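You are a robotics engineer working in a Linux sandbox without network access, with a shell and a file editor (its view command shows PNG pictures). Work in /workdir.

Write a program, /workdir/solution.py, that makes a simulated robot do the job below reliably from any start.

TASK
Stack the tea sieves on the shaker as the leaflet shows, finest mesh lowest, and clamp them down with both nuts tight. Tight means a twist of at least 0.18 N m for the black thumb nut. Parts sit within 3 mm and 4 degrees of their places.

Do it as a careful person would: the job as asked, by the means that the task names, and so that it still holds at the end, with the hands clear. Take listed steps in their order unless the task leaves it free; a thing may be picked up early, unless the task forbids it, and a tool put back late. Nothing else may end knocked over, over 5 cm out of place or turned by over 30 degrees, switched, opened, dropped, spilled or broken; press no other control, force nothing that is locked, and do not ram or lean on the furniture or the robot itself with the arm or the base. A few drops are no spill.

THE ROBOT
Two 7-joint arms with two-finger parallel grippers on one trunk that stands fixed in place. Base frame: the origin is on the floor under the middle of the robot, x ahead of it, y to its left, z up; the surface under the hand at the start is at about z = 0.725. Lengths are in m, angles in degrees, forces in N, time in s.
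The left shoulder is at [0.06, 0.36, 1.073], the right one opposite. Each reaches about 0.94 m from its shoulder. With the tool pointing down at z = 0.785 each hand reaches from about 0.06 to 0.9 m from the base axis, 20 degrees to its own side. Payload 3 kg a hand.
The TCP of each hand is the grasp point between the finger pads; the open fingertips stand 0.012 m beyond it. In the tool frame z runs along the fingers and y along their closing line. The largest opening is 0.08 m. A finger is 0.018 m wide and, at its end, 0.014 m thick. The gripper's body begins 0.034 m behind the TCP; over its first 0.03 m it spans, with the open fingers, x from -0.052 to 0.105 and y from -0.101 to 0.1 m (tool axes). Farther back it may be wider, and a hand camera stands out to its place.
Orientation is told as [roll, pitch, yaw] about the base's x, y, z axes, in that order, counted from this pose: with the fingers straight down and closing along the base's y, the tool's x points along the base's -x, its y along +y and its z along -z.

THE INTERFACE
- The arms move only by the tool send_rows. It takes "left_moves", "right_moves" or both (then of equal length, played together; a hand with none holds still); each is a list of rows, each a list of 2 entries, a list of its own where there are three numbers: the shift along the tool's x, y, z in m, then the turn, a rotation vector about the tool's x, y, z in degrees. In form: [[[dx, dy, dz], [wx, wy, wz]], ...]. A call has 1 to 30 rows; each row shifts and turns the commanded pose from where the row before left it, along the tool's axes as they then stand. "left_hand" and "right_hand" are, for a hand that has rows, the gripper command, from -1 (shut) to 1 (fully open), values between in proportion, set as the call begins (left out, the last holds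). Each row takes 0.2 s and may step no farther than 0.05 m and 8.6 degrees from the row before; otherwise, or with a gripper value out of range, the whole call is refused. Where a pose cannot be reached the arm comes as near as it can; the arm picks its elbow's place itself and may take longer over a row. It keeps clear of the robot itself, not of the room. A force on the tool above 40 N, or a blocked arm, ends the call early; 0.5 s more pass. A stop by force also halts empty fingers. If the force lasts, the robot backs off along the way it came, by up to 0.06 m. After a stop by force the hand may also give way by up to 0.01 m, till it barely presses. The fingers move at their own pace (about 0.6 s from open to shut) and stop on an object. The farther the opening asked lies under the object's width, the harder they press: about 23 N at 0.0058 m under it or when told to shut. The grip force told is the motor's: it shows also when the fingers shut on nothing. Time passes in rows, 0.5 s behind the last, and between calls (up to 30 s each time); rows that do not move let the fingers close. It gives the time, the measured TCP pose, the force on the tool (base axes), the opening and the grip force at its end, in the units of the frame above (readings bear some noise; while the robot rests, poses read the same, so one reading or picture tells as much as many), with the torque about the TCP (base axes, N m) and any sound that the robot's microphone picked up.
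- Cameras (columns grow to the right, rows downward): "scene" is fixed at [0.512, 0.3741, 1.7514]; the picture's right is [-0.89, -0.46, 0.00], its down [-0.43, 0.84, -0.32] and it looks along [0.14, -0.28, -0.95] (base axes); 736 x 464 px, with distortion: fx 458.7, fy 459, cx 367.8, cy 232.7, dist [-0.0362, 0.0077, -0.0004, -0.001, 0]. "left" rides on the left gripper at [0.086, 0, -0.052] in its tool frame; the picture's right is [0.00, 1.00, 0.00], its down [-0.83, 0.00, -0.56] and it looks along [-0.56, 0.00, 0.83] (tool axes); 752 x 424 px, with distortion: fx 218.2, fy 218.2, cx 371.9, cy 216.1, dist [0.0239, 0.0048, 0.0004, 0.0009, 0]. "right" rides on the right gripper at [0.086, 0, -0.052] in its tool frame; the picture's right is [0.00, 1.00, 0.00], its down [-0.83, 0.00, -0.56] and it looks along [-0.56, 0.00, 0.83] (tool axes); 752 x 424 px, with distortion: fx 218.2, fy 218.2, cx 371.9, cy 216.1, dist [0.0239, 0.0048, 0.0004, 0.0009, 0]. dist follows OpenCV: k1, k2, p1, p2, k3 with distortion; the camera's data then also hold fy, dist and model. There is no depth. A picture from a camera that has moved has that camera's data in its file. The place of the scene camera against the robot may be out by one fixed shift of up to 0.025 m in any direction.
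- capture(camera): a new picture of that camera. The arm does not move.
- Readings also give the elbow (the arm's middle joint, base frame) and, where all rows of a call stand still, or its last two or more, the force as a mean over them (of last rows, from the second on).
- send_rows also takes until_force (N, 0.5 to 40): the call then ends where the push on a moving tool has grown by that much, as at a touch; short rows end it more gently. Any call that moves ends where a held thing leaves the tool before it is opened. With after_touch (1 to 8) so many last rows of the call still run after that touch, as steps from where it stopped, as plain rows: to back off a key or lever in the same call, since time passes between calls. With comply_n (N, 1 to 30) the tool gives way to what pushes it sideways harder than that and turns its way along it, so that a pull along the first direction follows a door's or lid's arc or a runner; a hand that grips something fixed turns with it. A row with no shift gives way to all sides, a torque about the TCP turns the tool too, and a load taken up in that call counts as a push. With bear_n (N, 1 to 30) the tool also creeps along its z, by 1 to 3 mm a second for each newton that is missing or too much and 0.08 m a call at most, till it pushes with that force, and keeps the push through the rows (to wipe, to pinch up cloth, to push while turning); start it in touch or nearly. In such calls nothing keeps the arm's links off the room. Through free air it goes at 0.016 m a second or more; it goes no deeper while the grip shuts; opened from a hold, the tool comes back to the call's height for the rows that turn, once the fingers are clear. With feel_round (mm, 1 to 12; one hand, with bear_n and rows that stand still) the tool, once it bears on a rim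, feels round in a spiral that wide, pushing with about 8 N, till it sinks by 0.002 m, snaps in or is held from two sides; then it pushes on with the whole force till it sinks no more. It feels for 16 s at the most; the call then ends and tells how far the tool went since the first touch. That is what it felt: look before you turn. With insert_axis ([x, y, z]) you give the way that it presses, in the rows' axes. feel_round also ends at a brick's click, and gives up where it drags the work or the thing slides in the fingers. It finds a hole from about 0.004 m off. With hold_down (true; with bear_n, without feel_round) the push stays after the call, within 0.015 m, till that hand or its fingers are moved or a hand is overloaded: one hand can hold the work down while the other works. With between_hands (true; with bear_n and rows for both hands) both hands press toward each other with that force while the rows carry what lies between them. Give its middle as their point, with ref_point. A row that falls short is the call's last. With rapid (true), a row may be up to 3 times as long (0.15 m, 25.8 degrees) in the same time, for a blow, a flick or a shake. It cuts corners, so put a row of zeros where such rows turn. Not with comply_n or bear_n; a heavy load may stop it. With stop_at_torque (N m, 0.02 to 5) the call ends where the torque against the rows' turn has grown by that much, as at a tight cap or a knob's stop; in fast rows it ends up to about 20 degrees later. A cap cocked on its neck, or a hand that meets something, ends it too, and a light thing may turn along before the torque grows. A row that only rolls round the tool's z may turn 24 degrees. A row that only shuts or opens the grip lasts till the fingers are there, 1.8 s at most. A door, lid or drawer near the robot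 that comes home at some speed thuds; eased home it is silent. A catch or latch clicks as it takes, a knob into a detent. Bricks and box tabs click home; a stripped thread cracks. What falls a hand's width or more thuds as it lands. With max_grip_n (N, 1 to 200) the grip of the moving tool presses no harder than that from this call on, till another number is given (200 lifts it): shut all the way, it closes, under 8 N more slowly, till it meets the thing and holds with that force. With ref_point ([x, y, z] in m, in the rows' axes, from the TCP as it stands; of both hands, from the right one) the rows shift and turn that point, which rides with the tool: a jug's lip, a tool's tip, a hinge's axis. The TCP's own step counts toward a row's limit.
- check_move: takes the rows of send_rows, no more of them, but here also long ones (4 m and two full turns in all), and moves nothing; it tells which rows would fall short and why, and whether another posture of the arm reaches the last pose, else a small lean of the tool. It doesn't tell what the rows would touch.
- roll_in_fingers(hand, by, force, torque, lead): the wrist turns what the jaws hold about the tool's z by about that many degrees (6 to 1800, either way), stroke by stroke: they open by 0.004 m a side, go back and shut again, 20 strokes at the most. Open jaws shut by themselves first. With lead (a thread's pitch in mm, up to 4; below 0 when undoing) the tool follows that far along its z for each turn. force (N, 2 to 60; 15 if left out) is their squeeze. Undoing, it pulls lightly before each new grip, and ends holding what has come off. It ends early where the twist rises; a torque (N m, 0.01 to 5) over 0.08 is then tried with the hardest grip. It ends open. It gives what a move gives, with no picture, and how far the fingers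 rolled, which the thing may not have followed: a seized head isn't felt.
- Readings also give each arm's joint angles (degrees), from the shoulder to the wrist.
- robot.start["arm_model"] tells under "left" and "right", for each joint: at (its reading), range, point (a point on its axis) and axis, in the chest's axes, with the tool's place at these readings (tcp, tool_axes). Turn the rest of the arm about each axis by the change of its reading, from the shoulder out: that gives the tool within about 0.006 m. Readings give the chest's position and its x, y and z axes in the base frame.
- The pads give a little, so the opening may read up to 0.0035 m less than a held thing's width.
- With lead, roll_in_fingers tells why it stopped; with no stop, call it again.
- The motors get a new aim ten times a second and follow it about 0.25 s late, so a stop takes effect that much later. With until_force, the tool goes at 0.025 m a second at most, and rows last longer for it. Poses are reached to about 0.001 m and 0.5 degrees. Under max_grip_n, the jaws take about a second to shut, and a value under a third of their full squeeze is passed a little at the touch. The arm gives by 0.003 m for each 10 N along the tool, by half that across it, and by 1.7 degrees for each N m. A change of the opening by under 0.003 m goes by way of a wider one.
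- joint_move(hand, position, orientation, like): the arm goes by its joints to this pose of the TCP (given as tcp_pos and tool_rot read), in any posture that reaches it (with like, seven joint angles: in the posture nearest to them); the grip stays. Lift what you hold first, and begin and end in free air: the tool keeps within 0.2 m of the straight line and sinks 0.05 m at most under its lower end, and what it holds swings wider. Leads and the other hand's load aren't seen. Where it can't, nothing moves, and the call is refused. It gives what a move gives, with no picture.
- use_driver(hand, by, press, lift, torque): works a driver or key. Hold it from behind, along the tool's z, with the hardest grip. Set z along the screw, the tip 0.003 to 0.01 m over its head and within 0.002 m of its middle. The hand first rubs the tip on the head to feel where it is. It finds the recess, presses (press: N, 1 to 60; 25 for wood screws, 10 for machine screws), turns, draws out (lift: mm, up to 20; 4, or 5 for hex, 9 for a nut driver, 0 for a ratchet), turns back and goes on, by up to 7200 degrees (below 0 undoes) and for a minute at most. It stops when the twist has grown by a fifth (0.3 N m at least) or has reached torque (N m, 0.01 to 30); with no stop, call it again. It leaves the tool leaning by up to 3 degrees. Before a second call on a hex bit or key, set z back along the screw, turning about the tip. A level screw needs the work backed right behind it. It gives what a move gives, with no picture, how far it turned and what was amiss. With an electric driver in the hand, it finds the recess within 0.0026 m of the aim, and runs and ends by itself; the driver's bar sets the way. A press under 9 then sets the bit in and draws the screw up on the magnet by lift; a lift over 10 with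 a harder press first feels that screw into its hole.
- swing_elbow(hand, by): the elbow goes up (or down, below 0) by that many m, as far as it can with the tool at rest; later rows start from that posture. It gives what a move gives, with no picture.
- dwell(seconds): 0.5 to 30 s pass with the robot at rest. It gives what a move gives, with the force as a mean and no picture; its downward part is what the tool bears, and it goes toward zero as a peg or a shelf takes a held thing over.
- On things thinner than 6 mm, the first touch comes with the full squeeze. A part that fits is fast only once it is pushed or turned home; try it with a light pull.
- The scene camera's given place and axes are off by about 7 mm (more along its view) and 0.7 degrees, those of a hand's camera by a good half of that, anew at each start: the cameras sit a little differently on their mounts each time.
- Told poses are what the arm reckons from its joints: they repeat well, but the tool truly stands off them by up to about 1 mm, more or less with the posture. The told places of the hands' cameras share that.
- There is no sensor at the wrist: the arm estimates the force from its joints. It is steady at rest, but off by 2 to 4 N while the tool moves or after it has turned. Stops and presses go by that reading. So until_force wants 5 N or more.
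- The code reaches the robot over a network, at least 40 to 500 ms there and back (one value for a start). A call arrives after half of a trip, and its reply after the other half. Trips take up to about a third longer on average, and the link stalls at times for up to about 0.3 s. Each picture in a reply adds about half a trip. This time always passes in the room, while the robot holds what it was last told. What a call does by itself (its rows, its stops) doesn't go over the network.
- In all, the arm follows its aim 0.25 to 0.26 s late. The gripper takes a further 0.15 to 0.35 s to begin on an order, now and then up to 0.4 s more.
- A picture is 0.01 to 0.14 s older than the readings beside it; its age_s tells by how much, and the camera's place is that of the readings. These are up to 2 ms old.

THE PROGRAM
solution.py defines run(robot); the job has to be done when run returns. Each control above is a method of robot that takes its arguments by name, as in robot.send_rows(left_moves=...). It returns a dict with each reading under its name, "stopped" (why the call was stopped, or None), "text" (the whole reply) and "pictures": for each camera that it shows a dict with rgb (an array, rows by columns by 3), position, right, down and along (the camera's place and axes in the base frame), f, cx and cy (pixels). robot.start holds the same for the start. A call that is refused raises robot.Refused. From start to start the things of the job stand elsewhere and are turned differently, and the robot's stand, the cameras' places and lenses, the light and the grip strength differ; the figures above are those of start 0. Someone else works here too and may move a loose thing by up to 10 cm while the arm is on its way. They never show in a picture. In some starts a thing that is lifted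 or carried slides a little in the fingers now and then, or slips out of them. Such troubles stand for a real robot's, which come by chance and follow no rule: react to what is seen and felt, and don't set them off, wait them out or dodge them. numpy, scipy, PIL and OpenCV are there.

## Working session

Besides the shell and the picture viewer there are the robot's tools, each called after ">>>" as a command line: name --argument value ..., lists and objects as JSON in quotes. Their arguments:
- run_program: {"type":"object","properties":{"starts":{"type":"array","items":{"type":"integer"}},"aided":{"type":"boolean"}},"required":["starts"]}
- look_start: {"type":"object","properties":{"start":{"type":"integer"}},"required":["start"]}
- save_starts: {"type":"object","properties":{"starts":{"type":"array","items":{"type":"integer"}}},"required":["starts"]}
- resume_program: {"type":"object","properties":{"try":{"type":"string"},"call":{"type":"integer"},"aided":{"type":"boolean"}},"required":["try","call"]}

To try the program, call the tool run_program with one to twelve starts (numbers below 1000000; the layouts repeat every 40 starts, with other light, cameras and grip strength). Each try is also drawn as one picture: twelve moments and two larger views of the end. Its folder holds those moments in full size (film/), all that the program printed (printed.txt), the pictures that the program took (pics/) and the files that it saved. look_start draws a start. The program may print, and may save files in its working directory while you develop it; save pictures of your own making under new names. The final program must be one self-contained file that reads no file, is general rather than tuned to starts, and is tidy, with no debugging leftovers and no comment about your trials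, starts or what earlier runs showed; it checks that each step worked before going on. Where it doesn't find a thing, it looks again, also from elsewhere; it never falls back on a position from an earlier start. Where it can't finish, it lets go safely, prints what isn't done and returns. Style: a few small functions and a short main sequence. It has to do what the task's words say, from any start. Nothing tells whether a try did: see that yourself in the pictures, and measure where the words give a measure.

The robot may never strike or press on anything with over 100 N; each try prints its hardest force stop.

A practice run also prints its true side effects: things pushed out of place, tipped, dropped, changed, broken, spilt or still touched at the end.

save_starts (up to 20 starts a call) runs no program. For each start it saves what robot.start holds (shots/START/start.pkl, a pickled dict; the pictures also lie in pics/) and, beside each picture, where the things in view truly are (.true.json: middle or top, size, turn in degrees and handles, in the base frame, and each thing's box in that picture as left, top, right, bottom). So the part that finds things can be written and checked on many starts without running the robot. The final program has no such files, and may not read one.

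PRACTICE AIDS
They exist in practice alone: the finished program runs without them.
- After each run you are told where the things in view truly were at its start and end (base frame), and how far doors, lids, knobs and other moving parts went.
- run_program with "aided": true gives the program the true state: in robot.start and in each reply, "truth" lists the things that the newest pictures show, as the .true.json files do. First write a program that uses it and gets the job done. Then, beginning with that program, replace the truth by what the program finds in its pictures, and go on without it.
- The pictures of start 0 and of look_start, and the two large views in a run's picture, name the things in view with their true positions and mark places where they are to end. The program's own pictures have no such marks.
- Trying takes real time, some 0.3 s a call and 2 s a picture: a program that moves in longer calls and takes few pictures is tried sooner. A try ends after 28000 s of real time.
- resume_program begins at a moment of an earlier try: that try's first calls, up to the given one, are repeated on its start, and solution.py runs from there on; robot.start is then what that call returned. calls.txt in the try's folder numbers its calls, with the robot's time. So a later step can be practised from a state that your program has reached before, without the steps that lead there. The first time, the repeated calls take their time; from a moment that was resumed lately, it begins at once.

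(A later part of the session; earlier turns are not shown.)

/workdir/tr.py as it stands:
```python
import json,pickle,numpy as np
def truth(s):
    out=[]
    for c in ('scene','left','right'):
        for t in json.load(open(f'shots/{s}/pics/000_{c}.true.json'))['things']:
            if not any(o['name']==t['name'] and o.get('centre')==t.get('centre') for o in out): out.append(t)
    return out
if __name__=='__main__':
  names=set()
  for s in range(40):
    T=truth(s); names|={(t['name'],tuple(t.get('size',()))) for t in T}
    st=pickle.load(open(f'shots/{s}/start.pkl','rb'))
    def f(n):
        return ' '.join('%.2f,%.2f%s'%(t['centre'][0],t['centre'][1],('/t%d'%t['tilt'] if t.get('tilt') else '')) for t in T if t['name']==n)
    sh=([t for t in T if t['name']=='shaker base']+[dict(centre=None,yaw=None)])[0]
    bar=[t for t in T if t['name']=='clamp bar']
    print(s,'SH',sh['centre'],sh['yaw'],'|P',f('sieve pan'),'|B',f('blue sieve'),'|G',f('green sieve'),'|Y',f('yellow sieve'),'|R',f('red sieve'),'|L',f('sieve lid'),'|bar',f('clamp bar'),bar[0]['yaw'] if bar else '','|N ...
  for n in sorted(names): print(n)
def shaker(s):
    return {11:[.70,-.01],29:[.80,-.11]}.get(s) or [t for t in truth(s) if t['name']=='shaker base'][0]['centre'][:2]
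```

```bash
cd /workdir; cat src/g_act.py; cat dev.py
```

```text
# ---------------------------------------------------------------- getting about and looking

SEARCH_ROUND = ((-0.15, 0.25), (-0.15, -0.25), (0.05, 0.3), (0.05, -0.25), (-0.15, 0), (0.1, 0))


def travel(cell, arm, goal, without=None, opening=None):
    """Takes the arm and its load to the goal on a clear way; empty fingers get the opening asked."""
    opening = arm.opening if opening is None else opening
    balls = finger_balls(min(opening, arm.opening))
    if arm.load:
        balls = np.vstack([balls, load_balls(arm.load.kind, arm.in_hand)])
    stops = route(cell, arm, cell.solids(without), arm.pose, goal, balls, arm.roll)
    for stop in stops or ():
        arm.raise_elbow()
        narrower = opening if opening < arm.opening - 0.003 else None
        if arm.play(arm.line(arm.pose, stop, roll=arm.roll), narrower) or not (arm.is_at(stop) or not arm.slide(stop)):
            break
    if not arm.is_at(goal):
        cell.balked.append(goal)
        raise Trouble(arm.reply["stopped"] or "the hand did not get there")
    if opening > arm.opening + 0.003:
        arm.grip(opening)


def park(cell, arm):
    if not arm.is_at(parked(arm)):
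        travel(cell, arm, parked(arm))


def reach(cell, arm, goal, without=None, opening=None):
    park(cell, cell.other(arm))
    travel(cell, arm, goal, without, opening)


def views_of(cell, arm, target, stands):
    """Pictures of the target from those stands (distance, turn of the hand) that the arm can get to."""
    views = []
    for far, yaw in stands:
        tool = viewpoint(cell, arm, target, far, yaw * arm.sign)
        if tool is not None:
            with suppress(Trouble):
                reach(cell, arm, tool)
                views.append(View(arm))
    return views


def overview(arm, ahead, aside):
    """A picture from high above the table."""
    arm.slide(moved(arm.pose, UP * max(1.13 - arm.pose[2, 3], 0)), 0.035)
    arm.slide(pose((ahead, aside * arm.sign, 1.13)) @ DOWN, 0.035)
    return View(arm)


def survey(cell):
    """Finds the shaker, sets both cameras right by it, and finds the leaflet and the parts."""
    views = []
    for ahead, aside in ((0.48, 0.18), (0.62, 0.18), (0.34, 0.25), (0.55, 0.4)):
        views += [overview(arm, ahead, aside) for arm in cell.arms]
        cell.shaker = find_shaker(views[-2:])
        if cell.shaker is not None:
            break
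    else:
        raise Trouble("the shaker is not in sight")
    for arm in cell.arms:
        cell.room, cell.leaflet = room_round(cell.shaker), find_leaflet(cell, views)
        views += views_of(cell, arm, cell.shaker[:3, 3], ((0.34, 45), (0.24, -45), (0.34, -135), (0.24, 135)))
        if calibrate(cell, arm, [view for view in views if view.arm is arm]) < 0.45:
            raise Trouble(f"the {arm.side} camera does not make out the shaker")
    find_parts(cell, views)
    left, right = cell.parts[-2:]
    if not (left.lost or right.lost) and left.pose[1, 3] < right.pose[1, 3]:
        left.pose, right.pose = right.pose, left.pose


def nearer_arm(cell, point):
    return cell.arms[int(point[1] < 0)]


def lookalikes(cell, part):
    """Yields the poses of what looks like the part: round its last place, on the stack, then all over the table."""
    ledges = [BASE_Z] + [at[2, 3] + half[-1] for other in cell.parts if other.seated and other.kind is not NUT
                         for at, half in solids_of(other.kind, cell.shaker @ other.seat)][-3:]
    places = [] if part.pose is None else [(*part.pose[:2, 3], BOARD_Z), (*cell.shaker[:2, 3], max(ledges) - 0.06)]
    places += [(*(cell.shaker[:2, 3] + offset), BOARD_Z) for offset in SEARCH_ROUND]
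    for place in np.array(places):
        views = views_of(cell, nearer_arm(cell, place), place, ((0.34, 30), (0.34, -60), (0.34, -150)))
        if views:
            yield from [at for at, colour in sightings(cell, part, views, (0, 0.02, 0.04), ledges) if colour == part.colour][:2]


def near_fit(cell, part, guess):
    """How well near pictures from two sides bear out the part about there, however it is tilted, and its pose."""
    views = views_of(cell, nearer_arm(cell, guess[:3, 3]), guess[:3, 3], ((0.2, 0), (0.2, -90)))
    best = (0, guess)
    for _ in range(2):
        best = max(best, best_fit(cell, part, best[1], views, 0.01, all_ways(15, 32) + part.kind.tilts), key=BY_SUPPORT)
    is_it = views and could_lie(cell, part.kind, best[1]) and colour_of(part.kind, best[1], views) == part.colour
    return best if is_it else (0, guess)


def search(cell, part):
    """Looks for a lost part until a find is beyond doubt; failing that, the best find has to do."""
    best = (0.38, None)
    for guess in lookalikes(cell, part):
        best = max(best, near_fit(cell, part, guess), key=BY_SUPPORT)
        if best[0] > 0.53:
            break
    if best[1] is None:
        raise Trouble(f"the {part.name} is not in sight")
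    part.pose, part.lost = best[1], False


def look_at(cell, part, views):
    """Brings the part's pose up to date from near pictures."""
    seen = spot(cell, part, part.pose, views)
    if seen is None:
        part.lost, part.seated = True, False
        raise Trouble("it is not where it was")
    part.pose = seen


def look_closely(cell, part):
    views = views_of(cell, nearer_arm(cell, part.pose[:3, 3]), part.pose[:3, 3], [(0.15, -45)])
    if views:
        look_at(cell, part, views)


# ---------------------------------------------------------------- carrying

def differs(a, b, shift, turn):
    return np.linalg.norm(a[:3, 3] - b[:3, 3]) > shift or np.linalg.norm(turn_of(inverse(a) @ b)) > turn


def aligned(kind, goal, at):
    """The goal, turned about its axis as far as the part's shape allows to match the part's pose."""
    offset = inverse(goal) @ at
    yaw = np.degrees(np.arctan2(offset[1, 0] - offset[0, 1], offset[0, 0] + offset[1, 1]))
    return goal @ spun(yaw if kind.is_round else 180 * round(yaw / 180))


def go_down(cell, plan, tool, slack):
    """Goes down to the tool pose, to within the slack, and shuts the fingers."""
    plan.arm.slide(tool, 0.005, until_force=10)
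    if np.linalg.norm((plan.arm.pose - tool)[:3, 3]) > slack:
        cell.balked.append(plan.pick)
        raise Trouble("the fingers met something on the way down")
    plan.arm.grip(0)


def release(arm, opening):
    if arm.load:
        arm.load.pose, arm.load = arm.pose @ arm.in_hand, None
    arm.grip(opening)
    arm.slide(backed_off(arm.pose, APPROACH))


def pick(cell, part, plan):
    """Goes to the part, looks whether it is still there, grips it and lifts it."""
    arm, kind, expected = plan.arm, part.kind, part.pose
    reach(cell, arm, backed_off(plan.pick, APPROACH), opening=kind.opening)
    look_at(cell, part, [View(arm)])
    if differs(aligned(kind, part.pose, expected), expected, 0.008, 8):
        raise Trouble("it lies otherwise than was thought")
    tool = aligned(kind, part.pose, expected) @ inverse(expected) @ plan.pick
    arm.slide(backed_off(tool, 0.025))
    go_down(cell, plan, tool, 0.003 if kind is BAR else 0.005)
    if not kind.width[0] < arm.opening < kind.width[1]:
        cell.balked.append(plan.pick)
        raise Trouble("the fingers did not close on it")
    arm.load, arm.in_hand = part, inverse(arm.pose) @ part.pose
    arm.slide(backed_off(arm.pose, APPROACH), 0.012)
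    check_load(cell, arm)


def check_load(cell, arm):
    """Makes sure that the part is in the hand, and measures how it sits there; returns the picture."""
    part, view = arm.load, View(arm)
    seen = spot(cell, part, view.tool @ arm.in_hand, [view])
    if seen is None:
        raise Trouble("it is not in the hand as it should be")
    part.pose, arm.in_hand = seen, inverse(view.tool) @ seen
    return view


def tool_for(arm, goal, near):
    """The tool's pose that brings the load to the goal, turned about as the pose near is."""
    return aligned(arm.load.kind, goal, near @ arm.in_hand) @ inverse(arm.in_hand)


def lower(arm, place, lead_in):
    """Lowers the load until it bears, feeling for the way in if it stops short; returns whether it is down."""
    def is_down():
        return arm.pose[2, 3] - place[2, 3] < 0.003

    arm.settle(moved(place, UP * (lead_in + 0.004)))
    arm.slide(moved(place, -0.004 * UP), 0.004, until_force=6)
    if not is_down():
        arm.press()
    if not is_down():
        arm.press(feel_round=4)
    return is_down()


def put(cell, arm, goal, place):
    """Carries the load to the goal, lines it up by sight, sets it down and looks where it came to rest."""
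    part, kind, on_shaker = arm.load, arm.load.kind, inverse(cell.shaker) @ goal
    for _ in range(3):
        reach(cell, arm, moved(tool_for(arm, cell.shaker @ on_shaker, place), UP * (kind.lead_in + HOVER)), part)
        track_shaker(cell, part, check_load(cell, arm))
        if lower(arm, tool_for(arm, cell.shaker @ on_shaker, place), kind.lead_in):
            break
        arm.slide(moved(arm.pose, UP * HOVER))
    else:
        raise Trouble("it does not go down into its place")
    release(arm, kind.opening)
    view = View(arm)
    look_at(cell, part, [view])
    track_shaker(cell, part, view)


def set_aside(cell, arm):
    """Lays the load on a free spot, or failing that on what is under it."""
    part = arm.load
    for goal in free_spots(cell, part)[:60]:
        tools = goal @ spun(np.arange(0, 360, 10 if part.kind.is_round else 180)) @ inverse(arm.in_hand)
        costs = pose_costs(cell, arm, cell.solids(part), tools, part.kind.opening, APPROACH)
        if costs.min() < 3:
            with suppress(Trouble):
                reach(cell, arm, moved(tools[costs.argmin()], UP * APPROACH), part)
            break
    if arm.load:
        arm.slide(moved(arm.pose, UP * (TABLE_Z - 0.005 - (arm.pose @ arm.in_hand)[2, 3])), 0.005, until_force=6)
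        release(arm, part.kind.opening)


def let_go(cell, arm):
    """Frees the hand and draws it back."""
    with suppress(Trouble):
        if arm.load:
            set_aside(cell, arm)
        elif not arm.is_at(parked(arm)):
            if arm.read("gripper_force") > 5:
                arm.grip(arm.opening + 0.012)
            arm.slide(backed_off(arm.pose, 0.025))


def carry(cell, part, plan):
    pick(cell, part, plan)
    put(cell, plan.arm, plan.goal, plan.place)


def shove(cell, part, plan):
    """Shoves the part along the board, and looks where it ended."""
    arm = plan.arm
    reach(cell, arm, backed_off(plan.pick, APPROACH), opening=plan.opening)
    part.lost = True
    go_down(cell, plan, plan.pick, 0.005)
    if arm.slide(moved(arm.pose, (plan.place - plan.pick)[:3, 3]), 0.005, until_force=15):
        cell.balked.append(plan.pick)
        raise Trouble("it does not slide")
    release(arm, plan.opening)
    part.pose, part.lost = plan.goal, False
    look_closely(cell, part)


def make_handy(cell, part):
    """Carries or shoves the part to a handier spot; returns whether there was a way."""
    ways = [(plan, act) for plan, act in ((relay_plan(cell, part), carry), (shove_plan(cell, part), shove)) if plan]
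    if ways:
        plan, act = min(ways, key=lambda way: way[0].cost)
        act(cell, part, plan)
    return bool(ways)


def lay_ready(cell, part):
    """Moves a part to a flat, free spot if it lies askew or will be out of reach beside the full stack."""
    look_closely(cell, part)
    for _ in range(2):
        if tilt_of(part.pose) < 6 and plans_to_seat(cell, part, part.pose) or not make_handy(cell, part):
            return


def is_seated(cell, part):
    shift, turn = (0.005, 10) if part.kind is NUT else (0.0035, 3)
    return part.seated or not differs(aligned(part.kind, cell.shaker @ part.seat, part.pose), part.pose, shift, turn)


def seat(cell, part):
    """Brings a part to its seat, by way of a free spot if one hand cannot do it at one go."""
    for _ in range(4):
        if is_seated(cell, part):
            part.seated = True
            return
        plan = first_routed(cell, part, plans_to_seat(cell, part, part.pose))
        if plan:
            carry(cell, part, plan)
        elif not make_handy(cell, part):
            part.lost = True
            raise Trouble("no hand can take it to its place")
    raise Trouble("it does not sit right")


def lean_of(cell, arm):
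    """How far the lid sits aside from the shaker's axis, seen from over the bar; nothing where the picture does not tell."""
    (lid, bar), view = cell.parts[5:7], View(arm)
    tracked = track_shaker(cell, bar, view)
    support, at = fit_part(cell, lid, cell.shaker @ lid.seat, [view], 0.002, 0.3)
    return (at - cell.shaker @ lid.seat)[:3, 3] * (1, 1, 0) * (tracked and support > 0.45)


def straighten(cell, lid):
    """Draws a leaning stack upright by the lid's knob; a little too far at first, to take up the play of the lower sieves."""
    for plan in plans_for(cell, cell.solids(lid), LID, cell.shaker @ lid.seat, cell.shaker @ lid.seat)[:1]:
        arm, hold = plan.arm, inverse(cell.shaker) @ plan.pick
        reach(cell, arm, backed_off(plan.pick, 0.05), opening=LID.opening)
        lean = lean_of(cell, arm)
        tool = moved(cell.shaker @ hold, lean)
        for _ in range(3):
            if np.linalg.norm(lean) < 0.0013:
                return
            go_down(cell, plan, tool, 0.005)
            tool, upright = moved(tool, -lean), moved(arm.pose, -lean)
            arm.slide(moved(upright, -0.4 * lean))
            arm.settle(upright)
            release(arm, LID.opening)
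            arm.slide(backed_off(tool, 0.05))
            lean = lean_of(cell, arm)


# ---------------------------------------------------------------- the nuts

CROSSWISE, NEAR_BAR, LEAST_TIGHT, MOST_TURN = 80, 1900, 2400, 4600


def arc(axis, hold, first, last, step, sunk, fall=PITCH / 360):
    """Tool poses for turning clockwise about the axis from one angle to another, going down with the thread."""
    angles = np.linspace(first, last, int(abs(last - first) / step) + 2)
    return moved(axis @ spun(-angles) @ hold, np.outer(np.minimum(sunk + (angles - first) * fall, THREAD_RUN), -UP))


def slips(arm, poses):
    """Turns on in short steps. Once the nut withstands the full grip, its corners pass under the pads and work the jaws."""
    openings = [arm.opening]
    for start, goal in zip(poses, poses[1:]):
        if arm.play(np.array([goal]), start=start):
            raise Trouble(arm.reply["stopped"])
        openings.append(arm.opening)
    changes = np.diff(openings)
    return min(changes[changes > 0].sum(), -changes[changes < 0].sum()) > 0.0006


def axis_of(cell, nut, arm, hold):
    """The nut's seat, centred by looks from two sides; they also show whether it has gone down its thread."""
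    axis, views = cell.shaker @ nut.seat, []
    for angle in (0, CROSSWISE):
        reach(cell, arm, backed_off(axis @ spun(-angle) @ hold, APPROACH), opening=NUT.opening)
        views.append(View(arm))
    nut.pose = cell.shaker @ nut.place
    look_at(cell, nut, views)
    *off, up = (nut.pose - cell.shaker @ nut.place)[:3, 3] + 0.011 * (nut.pose[:3, 2] - UP)
    if np.hypot(*off) > 0.005 or tilt_of(nut.pose) > 10:
        nut.seated, nut.turned = False, 0
        raise Trouble("it is not on its rod")
    if abs(up) > 0.003:
        nut.turned = max((axis - nut.pose)[2, 3], 0) * 360 / PITCH
    return moved(axis, np.r_[off, 0] / 2)


def felt(arm, axis, tool):
    """The axis, moved as far as the shut fingers have drawn the tool aside; off its middle, strokes would rock the stack."""
    closing = tool[:3, 1]
    return moved(axis, closing * (closing @ (arm.pose - tool)[:3, 3]))


def take_nut(arm, axis, way, **options):
    """Goes this way with open fingers and shuts them on the nut; returns its axis as they find it."""
    if arm.play(way, **options):
        raise Trouble("the fingers met something beside the nut")
    arm.settle(way[-1])
    arm.grip(0)
    if not NUT.width[0] < arm.opening < NUT.width[1]:
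        raise Trouble("the fingers did not close on it")
    return felt(arm, axis, way[-1])


def turn_nut(cell, nut, until_tight):
    """Turns a nut down, stroke by stroke: to just above the bar, or until it is tight."""
    seat(cell, nut)
    arm, hold, sweep = stroke_plan(cell, nut)
    sweep = CROSSWISE if nut.tight else sweep
    axis, step, angle, nut.tight = axis_of(cell, nut, arm, hold), 16 if tilt_of(hold) > 179.5 else 8, CROSSWISE, False
    axis = take_nut(arm, axis, arm.line(arm.pose, arc(axis, hold, angle, angle, step, nut.sunk)[0], 0.005), until_force=10)
    while not nut.tight if until_tight else nut.turned < NEAR_BAR:
        if nut.turned > MOST_TURN:
            raise Trouble("it does not get tight")
        arm.grip(NUT.opening)
        axis = take_nut(arm, axis, arc(axis, hold, angle, 0, 22 if step > 8 else step, nut.sunk, 0))
        feeling = until_tight and nut.turned + sweep > LEAST_TIGHT
        angle = sweep - 70 * feeling if until_tight else min(sweep, NEAR_BAR - nut.turned)
        stroke = arc(axis, hold, 0, angle, step, nut.sunk)
        if arm.play(stroke[1:], start=stroke[0]):
            raise Trouble(arm.reply["stopped"])
        axis = felt(arm, axis, stroke[-1])
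        nut.turned += angle
        if feeling:
            nut.tight = slips(arm, arc(axis, hold, angle, sweep, 8, nut.sunk))
            nut.turned, angle = nut.turned + 70, sweep
    release(arm, NUT.opening)


def run_down(cell, nut):
    turn_nut(cell, nut, until_tight=False)


def tighten(cell, nut):
    turn_nut(cell, nut, until_tight=True)


# ---------------------------------------------------------------- the job

def persist(cell, step, part):
    """Does a step; after a trouble the hands are freed, what is lost is looked for, and the step is tried again."""
    for _ in range(8):
        for other in cell.parts:
            if other.lost:
                search(cell, other)
        try:
            return step(cell, part)
        except Trouble as trouble:
            print(f"{part.name}: {trouble}")
            for arm in cell.arms:
                let_go(cell, arm)
    raise Trouble(f"gave up on the {part.name}")


def run(robot):
    cell = Cell(robot, [Arm(robot, "left"), Arm(robot, "right")])
    *sieves, lid, bar, left_nut, right_nut = cell.parts
    try:
        survey(cell)
        for part in (right_nut, left_nut, bar):
            with suppress(Trouble):
                persist(cell, lay_ready, part)
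        for part in (*sieves, lid, bar):
            persist(cell, seat, part)
        for nut in (left_nut, right_nut):
            persist(cell, run_down, nut)
        with suppress(Trouble):
            persist(cell, straighten, lid)
        for nut in (right_nut, left_nut) * 2:
            persist(cell, tighten, nut)
        print("Done: the sieves are stacked and both nuts are tight.")
    except Trouble as trouble:
        undone = [part.name for part in cell.parts if not part.seated or part.kind is NUT and not part.tight]
        print(f"Not done ({trouble}):", ", ".join(undone))
    for arm in cell.arms if cell.room else ():
        with suppress(Trouble):
            park(cell, arm)
"""logging and truth stand-ins"""
import sys,time,pickle,functools,os
import main
from main import *
np.set_printoptions(precision=4,suppress=True,linewidth=200)
class Tap:
    def __init__(s,robot):
        s.r=robot; s.start=robot.start; s.Refused=robot.Refused; s.n=0; s.t=0; s.last=None; s.t0=time.time(); s.pics=0
    def __getattr__(s,k):
        f=getattr(s.r,k)
        def g(**kw):
            rep=f(**kw); s.n+=1; s.t=rep.get('t',s.t); s.last=rep
            if rep.get('stopped') and 'as much as was asked' not in rep['stopped']: log('  STOP',k,rep['stopped'][:110])
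            for l in rep['text'].split('\n'):
                if k not in('capture','swing_elbow') and l and not l.startswith(('left_','right_','chest','t:','left j','right j','stop')): log('  TXT',l[:200])
            return rep
        return g
TAP=None; CELL=None; STACK=[]
def log(*a):
    with open('log.txt','a') as f: print('[%d t%.0f r%.0f]'%(TAP.n,TAP.t,time.time()-TAP.t0),*a,file=f)
def rpy(P): return np.round(turn_of(P),1)
def wrap(name,show=None):
    f=getattr(main,name)
    @functools.wraps(f)
    def g(*a,**k):
        STACK.append(name); t=time.process_time()
        if name in('spot','track_shaker'): SUP[:]=[0]
        try:
            r=f(*a,**k)
            if show: log(name,show(r,*a,**k),'cpu %.1f'%(time.process_time()-t))
            return r
        finally: STACK.pop()
    setattr(main,name,g)
def desc(pl): return pl and '%s c%.1f t%.0f/%.0f goal %s'%(pl.arm.side[0],pl.cost,180-tilt_of(pl.pick),180-tilt_of(pl.place),pl.goal[:3,3].round(3))
def ps(P): return None if P is None else '%s tilt %.1f'%(P[:3,3],tilt_of(P))
def install(robot):
    global TAP
    TAP=Tap(robot)
    C=main.Cell
    def mk(*a,**k):
        global CELL
        CELL=C(*a,**k); return CELL
    main.Cell=mk
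    init=View.__init__
    def vinit(s,arm,*a):
        init(s,arm,*a); s.truth=TAP.last.get('truth'); s.no=TAP.pics; TAP.pics+=1
        d=dict(side=arm.side,tool=s.tool,opening=s.opening,picture=s.picture,truth=s.truth,where=list(STACK),load=arm.load and arm.load.name,in_hand=arm.in_hand,
               parts={p.name:(p.pose,p.seated,p.lost,p.turned) for p in CELL.parts},shaker=CELL.shaker,leaflet=CELL.leaflet,fix=arm.camera_fix,call=TAP.n,now=NOW[0])
        pickle.dump(d,open('v%03d.pkl'%s.no,'wb'))
    View.__init__=vinit
    for n in ('survey','search','put','views_of','overview','check_load','turn_nut','let_go','lay_ready','shove'): wrap(n)
    def err(p,P,views):
        T=things([v for v in views if v.truth],p.name)
        if P is None or not T: return ps(P)
        ctr=P[:3,3]+P[:3,2]*T[0]['size'][2]/2; T=min(T,key=lambda t:np.linalg.norm(t['centre']-ctr))
        return 'err %s tilt %.1f/%d'%(((ctr-T['centre'])*1e3+(0,0,.9)).round(1),tilt_of(P),T['tilt'])
    wrap('spot',lambda r,c,p,g,v:'%s v%d %s %.2f %s moved %s'%(p.name,v[-1].no,STACK[-3:-1],max(SUP),err(p,r,v),None if r is None else ((r-g)[:3,3]*1e3).round(1)))
    wrap('find_parts',lambda r,c,v,*a:''.join('\n      %s %s %s'%(p.name,'LOST' if p.lost else p.pose[:3,3].round(3),'' if p.lost else err(p,p.pose,v)) for p in c.parts if not p.seated))
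    bf=main.best_fit
    def bf2(c,p,g,v,shift,t):
        r=bf(c,p,g,v,shift,t)
        if shift>.005: log('near',p.name,[x.no for x in v],'%.2f'%r[0],(r[1]-c.shaker)[:3,3].round(3),err(p,r[1],v),v and colour_of(p.kind,r[1],v))
        return r
    main.best_fit=bf2
    wrap('sightings',lambda r,c,p,v,*a:'%s v%d %s'%(p.name,v[0].no,[((at-c.shaker)[:3,3].round(2).tolist(),col) for at,col in r if col==p.colour or not a][:3] if a else ''))
    wrap('track_shaker',lambda r,c,p,v:'%.2f %s %.2f'%(SUP[-1],c.shaker[:2,3],turn_of(c.shaker)[2]))
    wrap('calibrate',lambda r,c,a,v:'%.2f n%d %s %s %s'%(r,len(v),c.shaker[:2,3],a.camera_fix[:3,3],turn_of(a.camera_fix)))
    wrap('axis_of',lambda r,c,n,*a:'off %s z %.4f turned %d'%((r-c.shaker@n.seat)[:2,3]*1e3,n.pose[2,3],n.turned))
    wrap('pick',lambda r,c,p,pl:'%s %s opening %.4f'%(p.name,desc(pl),pl.arm.opening))
    wrap('lower',lambda r,arm,place,l:'%s off %s F %s'%(r,(arm.pose-place)[:3,3]*1e3,arm.read('ft_force')))
    wrap('relay_plan',lambda r,c,p:'%s %s'%(p.name,desc(r)))
    wrap('shove_plan',lambda r,c,p:'%s %s'%(p.name,desc(r)))
    wrap('felt',lambda r,arm,axis,tool:'%s -> %s F %s Tz %.2f'%(((r-axis)[:2,3]*1e3).round(1),(r[:2,3]*1e3).round(1),arm.read('ft_force'),arm.read('ft_torque')[2]))
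    wrap('lean_of',lambda r,c,a:'%s %s %.2f %s'%(a.side,r*1e3,SUP[-1],stack(c.shaker[:2,3].round(2))))
    wrap('stroke_plan',lambda r,c,p:'%s %s lean %.0f sweep %d'%(p.name,r[0].side,180-tilt_of(r[1]),r[2]))
    wrap('slips',lambda r,arm,*a:'%s %s Tz %s'%(r,OPEN[-10:],TZ[-14:]))
    ft=main.fit
    def ft2(*a,**k):
        r=ft(*a,**k); SUP.append(r[1]); return r
    main.fit=ft2
    re_=Arm.raise_elbow
    def re2(s):
        e0=s.read('elbow')-s.posture(s.pose).elbow; n=TAP.n; re_(s)
        if TAP.n>n: log('  elbow',s.side,e0.round(3),'->',(s.read('elbow')-s.posture(s.pose).elbow).round(3),s.pose[:3,3].round(2))
    Arm.raise_elbow=re2
    take=Arm.take
    def tk(s,rep):
        r=take(s,rep); OPEN.append(round(s.opening*1e4)); TZ.append(round(100*s.read('ft_torque')[2])); return r
    Arm.take=tk
    play=Arm.play; LAST=[]
    def pl(s,poses,*a,**k):
        LAST[:]=[s,poses[-1]]; return play(s,poses,*a,**k)
    Arm.play=pl
    def tr(s,msg):
        Exception.__init__(s,msg)
        if LAST: a,g=LAST; log('!! %s | %s off %s rot %s F %s op %.4f room %.3f %s'%(msg,a.side,((a.pose-g)[:3,3]*1e3).round(1),turn_of(a.pose@inverse(g)).round(1),a.read('ft_force'),a.opening,a.posture(g).room,str(a.reply.get('stopped'))[:60]),a.read('joint angles'))
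    Trouble.__init__=tr
    pers=main.persist
    def p2(cell,step,part):
        NOW[0]=part.name; log('==',step.__name__,part.name); pickle.dump(state(cell),open('state_%d.pkl'%TAP.n,'wb')); return pers(cell,step,part)
    main.persist=p2
    return TAP
OPEN=[]; TZ=[]; NOW=[None]; SUP=[0]
def state(c): return dict(shaker=c.shaker,leaflet=c.leaflet,room=c.room,parts=[(p.pose,p.seated,p.turned,p.lost) for p in c.parts],fix=[a.camera_fix for a in c.arms])
NAMES={'pan':'sieve pan','lid':'sieve lid','left nut':'black thumb nut','right nut':'black thumb nut'}
def things(views,name): return [t for v in views for t in v.truth if t['name']==NAMES.get(name,name)]
def true_pose(kind,t,sh):
    h=t['size'][2]; tilt=t['tilt'] if t['tilt']<90 else 180-t['tilt']
    P=pose(t['centre'])
    if tilt>=1:
        q=np.array(t['centre'][:2])-sh-BOARD_CENTRE; o=np.abs(q)-BOARD_HALF; d=np.zeros(3)
        if kind is BAR: d[0]=np.sign(q[0])
        else: k=np.argmax(o); d[k]=np.sign(q[k])
        P=P@pose(turn=np.cross(UP,d)*tilt)
    return P@spun(t['yaw'])@pose((0,0,-h/2))

def restore(robot,path,seated=()):
    st=pickle.load(open(path,'rb')); c=main.Cell(robot,[Arm(robot,'left'),Arm(robot,'right')])
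    c.shaker,c.leaflet,c.room=st['shaker'],st['leaflet'],st['room']
    for p,q in zip(c.parts,st['parts']): p.pose,p.seated,p.turned,p.lost=q
    for a,f in zip(c.arms,st['fix']): a.camera_fix=f
    for p in c.parts:
        if p.name in seated: p.pose,p.seated=c.shaker@p.seat,True
    return c
def stack(sh):
    T=[t for t in TAP.last.get('truth') or [] if t['centre'][2]>0.74 and np.hypot(*(np.array(t['centre'][:2])-sh))<.09 and t['name'] not in('sieve leaflet',) and 'rod' not in t['name']]
    T.sort(key=lambda t:t['centre'][2])
    return ' '.join('%s(%d,%d%s)'%(t['name'].replace('sieve','').strip()[:3],*np.round((np.array(t['centre'][:2])-sh)*1e3),(',t%d'%t['tilt'] if t['tilt'] else '')+(',z%.3f y%d'%(t['centre'][2],t['yaw']) if 'nut' in t['name'] else '')) for t in T)

def inject(most=2,names=('lid','clamp bar','left nut','right nut'),lo=0.2,hi=.95):
    """practice only: let go of the load somewhere on its way to the seat"""
    rng=np.random.default_rng(int(TAP.start['left_tcp_pos'][0]*1e6)); done={}; tv=main.travel
    def travel(cell,arm,goal,without=None,opening=None):
        p=arm.load
        if p and p.name in names and done.get(p.name,0)<most and np.linalg.norm((goal@arm.in_hand-cell.shaker@p.seat)[:2,3])<.02 and np.linalg.norm((goal-arm.pose)[:2,3])>.05:
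            done[p.name]=done.get(p.name,0)+1
            balls=np.vstack([finger_balls(arm.opening),load_balls(p.kind,arm.in_hand)])
            stops=route(cell,arm,cell.solids(without),arm.pose,goal,balls,arm.roll)
            if stops:
                ends=[arm.pose]+stops; L=np.array([np.linalg.norm((a-b)[:3,3]) for a,b in zip(ends,ends[1:])]); s=rng.uniform(lo,hi)*L.sum()
                for stop,l in zip(stops,L):
                    way=arm.line(arm.pose,stop,roll=arm.roll)
                    if s>l: arm.play(way); s-=l; continue
                    k=int(s/l*len(way))
                    if k: arm.play(way[:k])
                    p.pose,p.lost,arm.load=arm.pose@arm.in_hand,True,None
                    log('INJECT',p.name,'rel',(p.pose-cell.shaker)[:3,3].round(3))
                    arm.play(way[k:k+3],arm.opening+.008); arm.grip(0); p.pose=arm.pose@arm.in_hand
                    raise Trouble('injected drop')
        return tv(cell,arm,goal,without,opening)
    main.travel=travel
```

```bash
cd /workdir; cp -r src src_v4; cat sim.py; cat t19.py; cat t18.py; cat data.py; ls runs | tail -12; ls runs/035_start161/state* runs/035_start168/state*
```

```text
from main import *
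from tr import truth,shaker
import pickle,time,sys
class Fake:
    def __init__(s,st): s.start=st
def underside(kind):
    a=np.arange(0,2*np.pi,.1); c=np.c_[np.cos(a),np.sin(a)]
    if kind is BAR: return np.array([(x,y,0) for x in np.linspace(-.092,.092,93) for y in np.linspace(-.014,.014,15)])
    rings={id(SIEVE):[(.048,0),(.053,.008)],id(LID):[(.048,0),(.053,.008)],id(NUT):[(.008,0),(.004,0),(.0155,.004),(.012,.004)]}[id(kind)]
    return np.vstack([np.c_[c*r,0*a+z] for r,z in rings])
def true_pose(kind,t,sh):
    h=t['size'][2]; tilt=t['tilt'] if t['tilt']<90 else 180-t['tilt']
    P=pose(t['centre'])
    if tilt>=1:
        q=np.array(t['centre'][:2])-sh-BOARD_CENTRE; o=np.abs(q)-BOARD_HALF; d=np.zeros(3)
        if kind is BAR: d[0]=np.sign(q[0])
        else: k=np.argmax(o); d[k]=np.sign(q[k])
        P=P@pose(turn=np.cross(UP,d)*tilt)
    return P@spun(t['yaw'])@pose((0,0,-h/2))
NAMES={'pan':'sieve pan','lid':'sieve lid','left nut':'black thumb nut','right nut':'black thumb nut'}
def make(s):
    st=pickle.load(open(f'shots/{s}/start.pkl','rb')); r=Fake(st); c=Cell(r,[Arm(r,'left'),Arm(r,'right')])
    sh=np.array(shaker(s)); c.shaker=pose((*sh,BASE_Z)); c.room=room_round(c.shaker); T=truth(s)
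    L=[t for t in T if t['name']=='sieve leaflet']
    c.leaflet=pose(L[0]['centre'],(0,0,L[0]['yaw']+90))@spun(35,(0,1,0)) if L else pose((sh[0]+.25,sh[1]+(0 if s!=24 else .01),.858))@spun(35,(0,1,0))
    for p in c.parts:
        t=[t for t in T if t['name']==NAMES.get(p.name,p.name)][0]; T.remove(t); p.pose=moved(true_pose(p.kind,t,sh),-.001*UP); p.lost=False
    return c
def desc(pl): return '%s c%.1f t%.0f/%.0f g%.1f'%(pl.arm.side[0],pl.cost,180-tilt_of(pl.pick),180-tilt_of(pl.place),1e3*gaps(c.solids(p)[2:],pl.pick,finger_balls(p.kind.opening)))
def direct(c,p): return first_routed(c,p,plans_to_seat(c,p,p.pose))
if __name__=='__main__':
  for s in [int(a) for a in sys.argv[1:]] or range(40):
    c=make(s); t0=time.time(); out=[]
    if s==26: c.leaflet[0,3]=c.shaker[0,3]+.277
    for p in c.parts[:5:-1]:
        if tilt_of(p.pose)>6 or not plans_to_seat(c,p,p.pose):
            pl=relay_plan(c,p); out.append('%s RELAY '%p.name[:3]+(desc(pl) if pl else 'FAIL %s tilt %d yaw %d'%((p.pose[:2,3]-c.shaker[:2,3]).round(3),tilt_of(p.pose),turn_of(p.pose)[2])))
            sp=shove_plan(c,p)
            if sp: out.append('SHOVE %s c%.1f t%d by %s'%(sp.arm.side[0],sp.cost,180-tilt_of(sp.pick),(sp.goal-p.pose)[:2,3].round(2)))
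            if sp and (not pl or sp.cost<pl.cost): pl=sp; out[-1]+=' CHOSEN'
            if pl: p.pose=pl.goal
    for p in c.parts:
        pl=direct(c,p)
        if not pl:
            pl=relay_plan(c,p); out.append('%s RELAY '%p.name+(desc(pl) if pl else 'FAIL'))
            if pl: p.pose=pl.goal; pl=direct(c,p)
        if not pl or pl.cost>2.5: out.append(p.name[:3]+' '+(desc(pl) if pl else 'FAIL'))
        p.pose=c.shaker@p.seat
    for p in c.parts[7:]: stroke_plan(c,p)
    print(s,shaker(s),'%.0fs'%(time.time()-t0),' | '.join(out),flush=True)
from t18 import *
def go(d):
    R=load(d); c=R.cell; out=[]
    sets=[(name,n) for name,far,nears in cases(d) if 'nut' in name for n in nears]
    sets+=[(x['now'],(i,)) for i,x in enumerate(R.D) if x['now'] and 'nut' in x['now'] and x['where'][-1:] in(['pick'],['views_of'],['check_load']) and 'search' not in x['where'] and 'put' not in x['where']]
    k=0
    for name,n in sets:
        R.state(n[0]); R.cache={k:v for k,v in R.cache.items() if k<10}; N=[R.view(i) for i in n]; N[0].arm.camera_fix=R.D[n[0]]['fix']; p=R.part(name)
        T=[t for t in dev.things(N,name) if np.linalg.norm(t['centre']-N[0].camera[:3,3])<.23 and t['centre'][2]<.9]
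        if not T: continue
        t=min(T,key=lambda t:np.linalg.norm(N[0].pixels(np.array([t['centre']]),N[0].camera)[0]-(376,230)))
        if 10<t['tilt']<170: continue
        if t['tilt']>90:
            k+=1
            if k>9: continue
        p=min(c.parts[-2:],key=lambda q:9 if q.pose is None else np.linalg.norm(q.pose[:3,3]-t['centre']))if not p.lost else p
        G=pose(t['centre'])@spun(180*(t['tilt']>90),(1,0,0))@pose((0,0,-.008))
        a=fit_part(c,p,G,N,.004,5); b=fit_part(c,p,nudged(G,(0,0,0,180,0,0),.011),N,.004,17)
        out.append((d[-8:],n,R.D[n[0]]['where'][-1],t['tilt']>90,a[0],b[0]))
    return out
if __name__=='__main__':
    ds=[d for a in sys.argv[1:] for d in sorted(glob.glob('/workdir/runs/'+a))]
    with Pool(2) as p: O=[o for r in p.map(go,ds) for o in r]
    for key in sorted({(len(o[1]),o[2],o[3]) for o in O}):
        E=np.array([o[4:] for o in O if (len(o[1]),o[2],o[3])==key]); D=np.sort(E[:,0]-E[:,1])
        print(key,len(E),'true',E[:,0].mean().round(2),'other',E[:,1].mean().round(2),'diff',D[:8].round(2),np.median(D).round(2))
from data import *
import sys,glob,re
from multiprocessing import Pool
def load(d):
    R=Run.__new__(Run); R.dir=d; R.robot=FakeRobot(); R.cell=Cell(R.robot,[Arm(R.robot,'left'),Arm(R.robot,'right')]); R.D=[pickle.load(open(f,'rb')) for f in sorted(glob.glob(d+'/v*.pkl'))]; R.cache={}
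    for a in R.cell.arms: a.rest=lambda:None
    return R
def cases(d):
    out=[]; far=None
    for l in open(d+'/log.txt'):
        m=re.search(r'sightings (.*) v(\d+) \[',l)
        if m: far=int(m.group(2)); name=m.group(1); out.append([name,far,[]])
        m=re.search(r'near (.*) \[(\d+), (\d+)\]',l)
        if m: out[-1][2].append((int(m.group(2)),int(m.group(3))))
    return out
def err(at,T):
    ctr=at[:3,3]+at[:3,2]*T[0]['size'][2]/2; return min(np.linalg.norm(ctr-t['centre']) for t in T)*1e3
def go(a):
    d,mode=a; R=load(d); c=R.cell; out=[]; seen={}
    for name,far,nears in cases(d):
        part=R.part(name); R.state(far); key=(name,part.pose.tobytes()); seen[key]=seen.get(key,0)+1
        if seen[key]>LIM: continue
        R.cache={k:v for k,v in R.cache.items() if k<10}
        V=[R.view(i) for i in range(far,min(far+3,len(R.D))) if R.D[i]['side']==R.D[far]['side']]
        for i in [far]+[n[0] for n in nears]: R.view(i).arm.camera_fix=R.D[i]['fix']
        T=dev.things([v for v in V if v.truth],name)
        if not T: continue
        ledges = [BASE_Z] + [at[2, 3] + half[-1] for other in c.parts if other.seated and other.kind is not NUT for at, half in solids_of(other.kind, c.shaker @ other.seat)][-3:]
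        sup={}; fp=main.fit_part
        def fp2(*a):
            r=fp(*a); sup[id(r[1])]=r[0]; keep.append(r); return r
        keep=[]; main.fit_part=fp2; t0=time.process_time(); S=[at for at,col in main.sightings(c,part,V,HEIGHTS,ledges) if col==part.colour]; main.fit_part=fp
        s='%s %s %s t%d z%.3f | %.0fs '%(d[-12:],far,name,T[0]['tilt'],T[0]['centre'][2],time.process_time()-t0)+' '.join('%.2f/%d'%(sup[id(at)],err(at,T)) for at in S[:3])
        good=[at for at in S[:2] if err(at,T)<40]
        for n in nears:
            N=[R.view(i) for i in n]
            if good and all(v.shows(good[0][None,:3,3]+.03*UP)[0] for v in N) and np.linalg.norm(N[0].camera[:3,3]-good[0][:3,3])<.24:
                s+='  NEAR'
                for f in VARS:
                    t0=time.process_time(); su,at=f(c,part,good[0],N,V); s+=' %.2f/%d/t%d%s'%(su,err(at,T),tilt_of(at),'' if could_lie(c,part.kind,at) and colour_of(part.kind,at,N)==part.colour else 'X')
                break
        out.append(s)
    return out
LIM=4; HEIGHTS=(0,.02,.04)
def it(c,p,g,N,sh,n):
    best=(0,g)
    for _ in range(n):
        if best[0]<.62: best=max(best,best_fit(c,p,best[1],N,sh,all_ways(15,32)+p.kind.tilts[4:]),key=BY_SUPPORT)
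    return best
VARS=[lambda c,p,g,N,V:it(c,p,g,N,.007,1),lambda c,p,g,N,V:it(c,p,g,N,.012,1),lambda c,p,g,N,V:it(c,p,g,N,.01,2)]
if __name__=='__main__':
    ds=[d for a in sys.argv[1:] for d in sorted(glob.glob('/workdir/runs/'+a))]
    with Pool(2) as p:
        for o in p.imap(go,[(d,0) for d in ds]): print('\n'.join(o),flush=True)
import pickle,glob,cv2,numpy as np,main,time
from main import *
from mont import mont
np.set_printoptions(precision=2,suppress=True,linewidth=200)
import dev
class FakeRobot:
    def __init__(s): s.start=pickle.load(open('/workdir/shots/0/start.pkl','rb'))
    def capture(s,camera): return {'pictures':{camera:s.pic}}
class Run:
    def __init__(s,name):
        s.dir=glob.glob(f'/workdir/runs/{name}*')[0]; s.robot=FakeRobot(); s.cell=Cell(s.robot,[Arm(s.robot,'left'),Arm(s.robot,'right')])
        s.D=[pickle.load(open(f,'rb')) for f in sorted(glob.glob(s.dir+'/v*.pkl'))]; s.cache={}; s.name=name
        for a in s.cell.arms: a.rest=lambda:None
    def view(s,i):
        if i not in s.cache:
            d=s.D[i]; a=s.cell.arms[d['side']=='right']; s.robot.pic=d['picture']; a.opening=d['opening']
            v=View(a); v.tool=v.told@inverse(MOUNT); v.truth=d['truth']; v.d=d; v.no=i; s.cache[i]=v
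        return s.cache[i]
    def state(s,i):
        d=s.D[i]; c=s.cell; c.shaker=d['shaker']; c.leaflet=d['leaflet']; c.room=room_round(s.true_shaker())
        for p in c.parts: p.pose,p.seated=d["parts"][p.name][:2]; p.lost=p.pose is None or d["parts"][p.name][2:3]==(True,); p.turned=(d["parts"][p.name]+(0,0))[3]
        a=c.arms[d['side']=='right']; a.load=s.part(d['load']); a.in_hand=d['in_hand']
    def part(s,name): return next((p for p in s.cell.parts if p.name==name),None)
    def survey(s): return [s.view(i) for i,d in enumerate(s.D) if d['where'][0]=='survey']
    def truth(s,name,views=None): return dev.things(views or s.survey(),name)
    def true_shaker(s,views=None):
        t=s.truth('shaker base',views)[0]; return pose((*t['centre'][:2],BASE_Z))@spun((t['yaw']+180)%180-90)
def overlay(v,items,solids=(),k=3,pad=20,size=None,text=''):
    """items: (pose, shape)"""
    Q=[]
    for at,shape in items:
        eye=apply(inverse(at),v.camera[None,:3,3])[0]; P=apply(at,outline(shape,eye,np.linalg.norm(eye)/50)[0]); Q.append(v.pixels(P[v.shows(P,solids)],v.camera))
    al=np.vstack(Q); box=np.r_[al.min(0)-pad,al.max(0)+pad] if len(al) else np.array([0,0,752,424])
    x0,y0,x1,y1=np.clip(np.round(box),0,[750,422,752,424]).astype(int)
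    if size: k=min(size[0]/(x1-x0),size[1]/(y1-y0))
    im=(255*(v.picture["rgb"][y0:y1,x0:x1,::-1]/255)**.7).astype(np.uint8); im=cv2.resize(im,None,fx=k,fy=k,interpolation=cv2.INTER_CUBIC)
    for j,q in enumerate(Q):
        for x,y in q: cv2.circle(im,(int(round((x-x0+.5)*k-.5)),int(round((y-y0+.5)*k-.5))),1,[(255,0,255),(0,255,255),(255,255,0),(0,0,255)][j%4],-1)
    cv2.putText(im,text,(3,14),0,.5,(0,0,0),3); cv2.putText(im,text,(3,14),0,.5,(255,255,255),1)
    return im
RUNS=['019_start1','020_start0','020_start5','020_start26','020_start29']
034_start160
034_start161
034_start163
034_start164
034_start168
034_start169
035_start161
035_start164
035_start168
035_start169
035_start171
035_start174
runs/035_start161/state_101.pkl
runs/035_start161/state_178.pkl
runs/035_start161/state_267.pkl
runs/035_start161/state_339.pkl
runs/035_start161/state_400.pkl
runs/035_start161/state_43.pkl
runs/035_start161/state_453.pkl
runs/035_start161/state_538.pkl
runs/035_start161/state_596.pkl
runs/035_start161/state_72.pkl
runs/035_start161/state_75.pkl
runs/035_start168/state_123.pkl
runs/035_start168/state_174.pkl
runs/035_start168/state_230.pkl
runs/035_start168/state_305.pkl
runs/035_start168/state_358.pkl
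runs/035_start168/state_39.pkl
runs/035_start168/state_411.pkl
runs/035_start168/state_462.pkl
runs/035_start168/state_513.pkl
runs/035_start168/state_62.pkl
runs/035_start168/state_66.pkl
runs/035_start168/state_69.pkl
```

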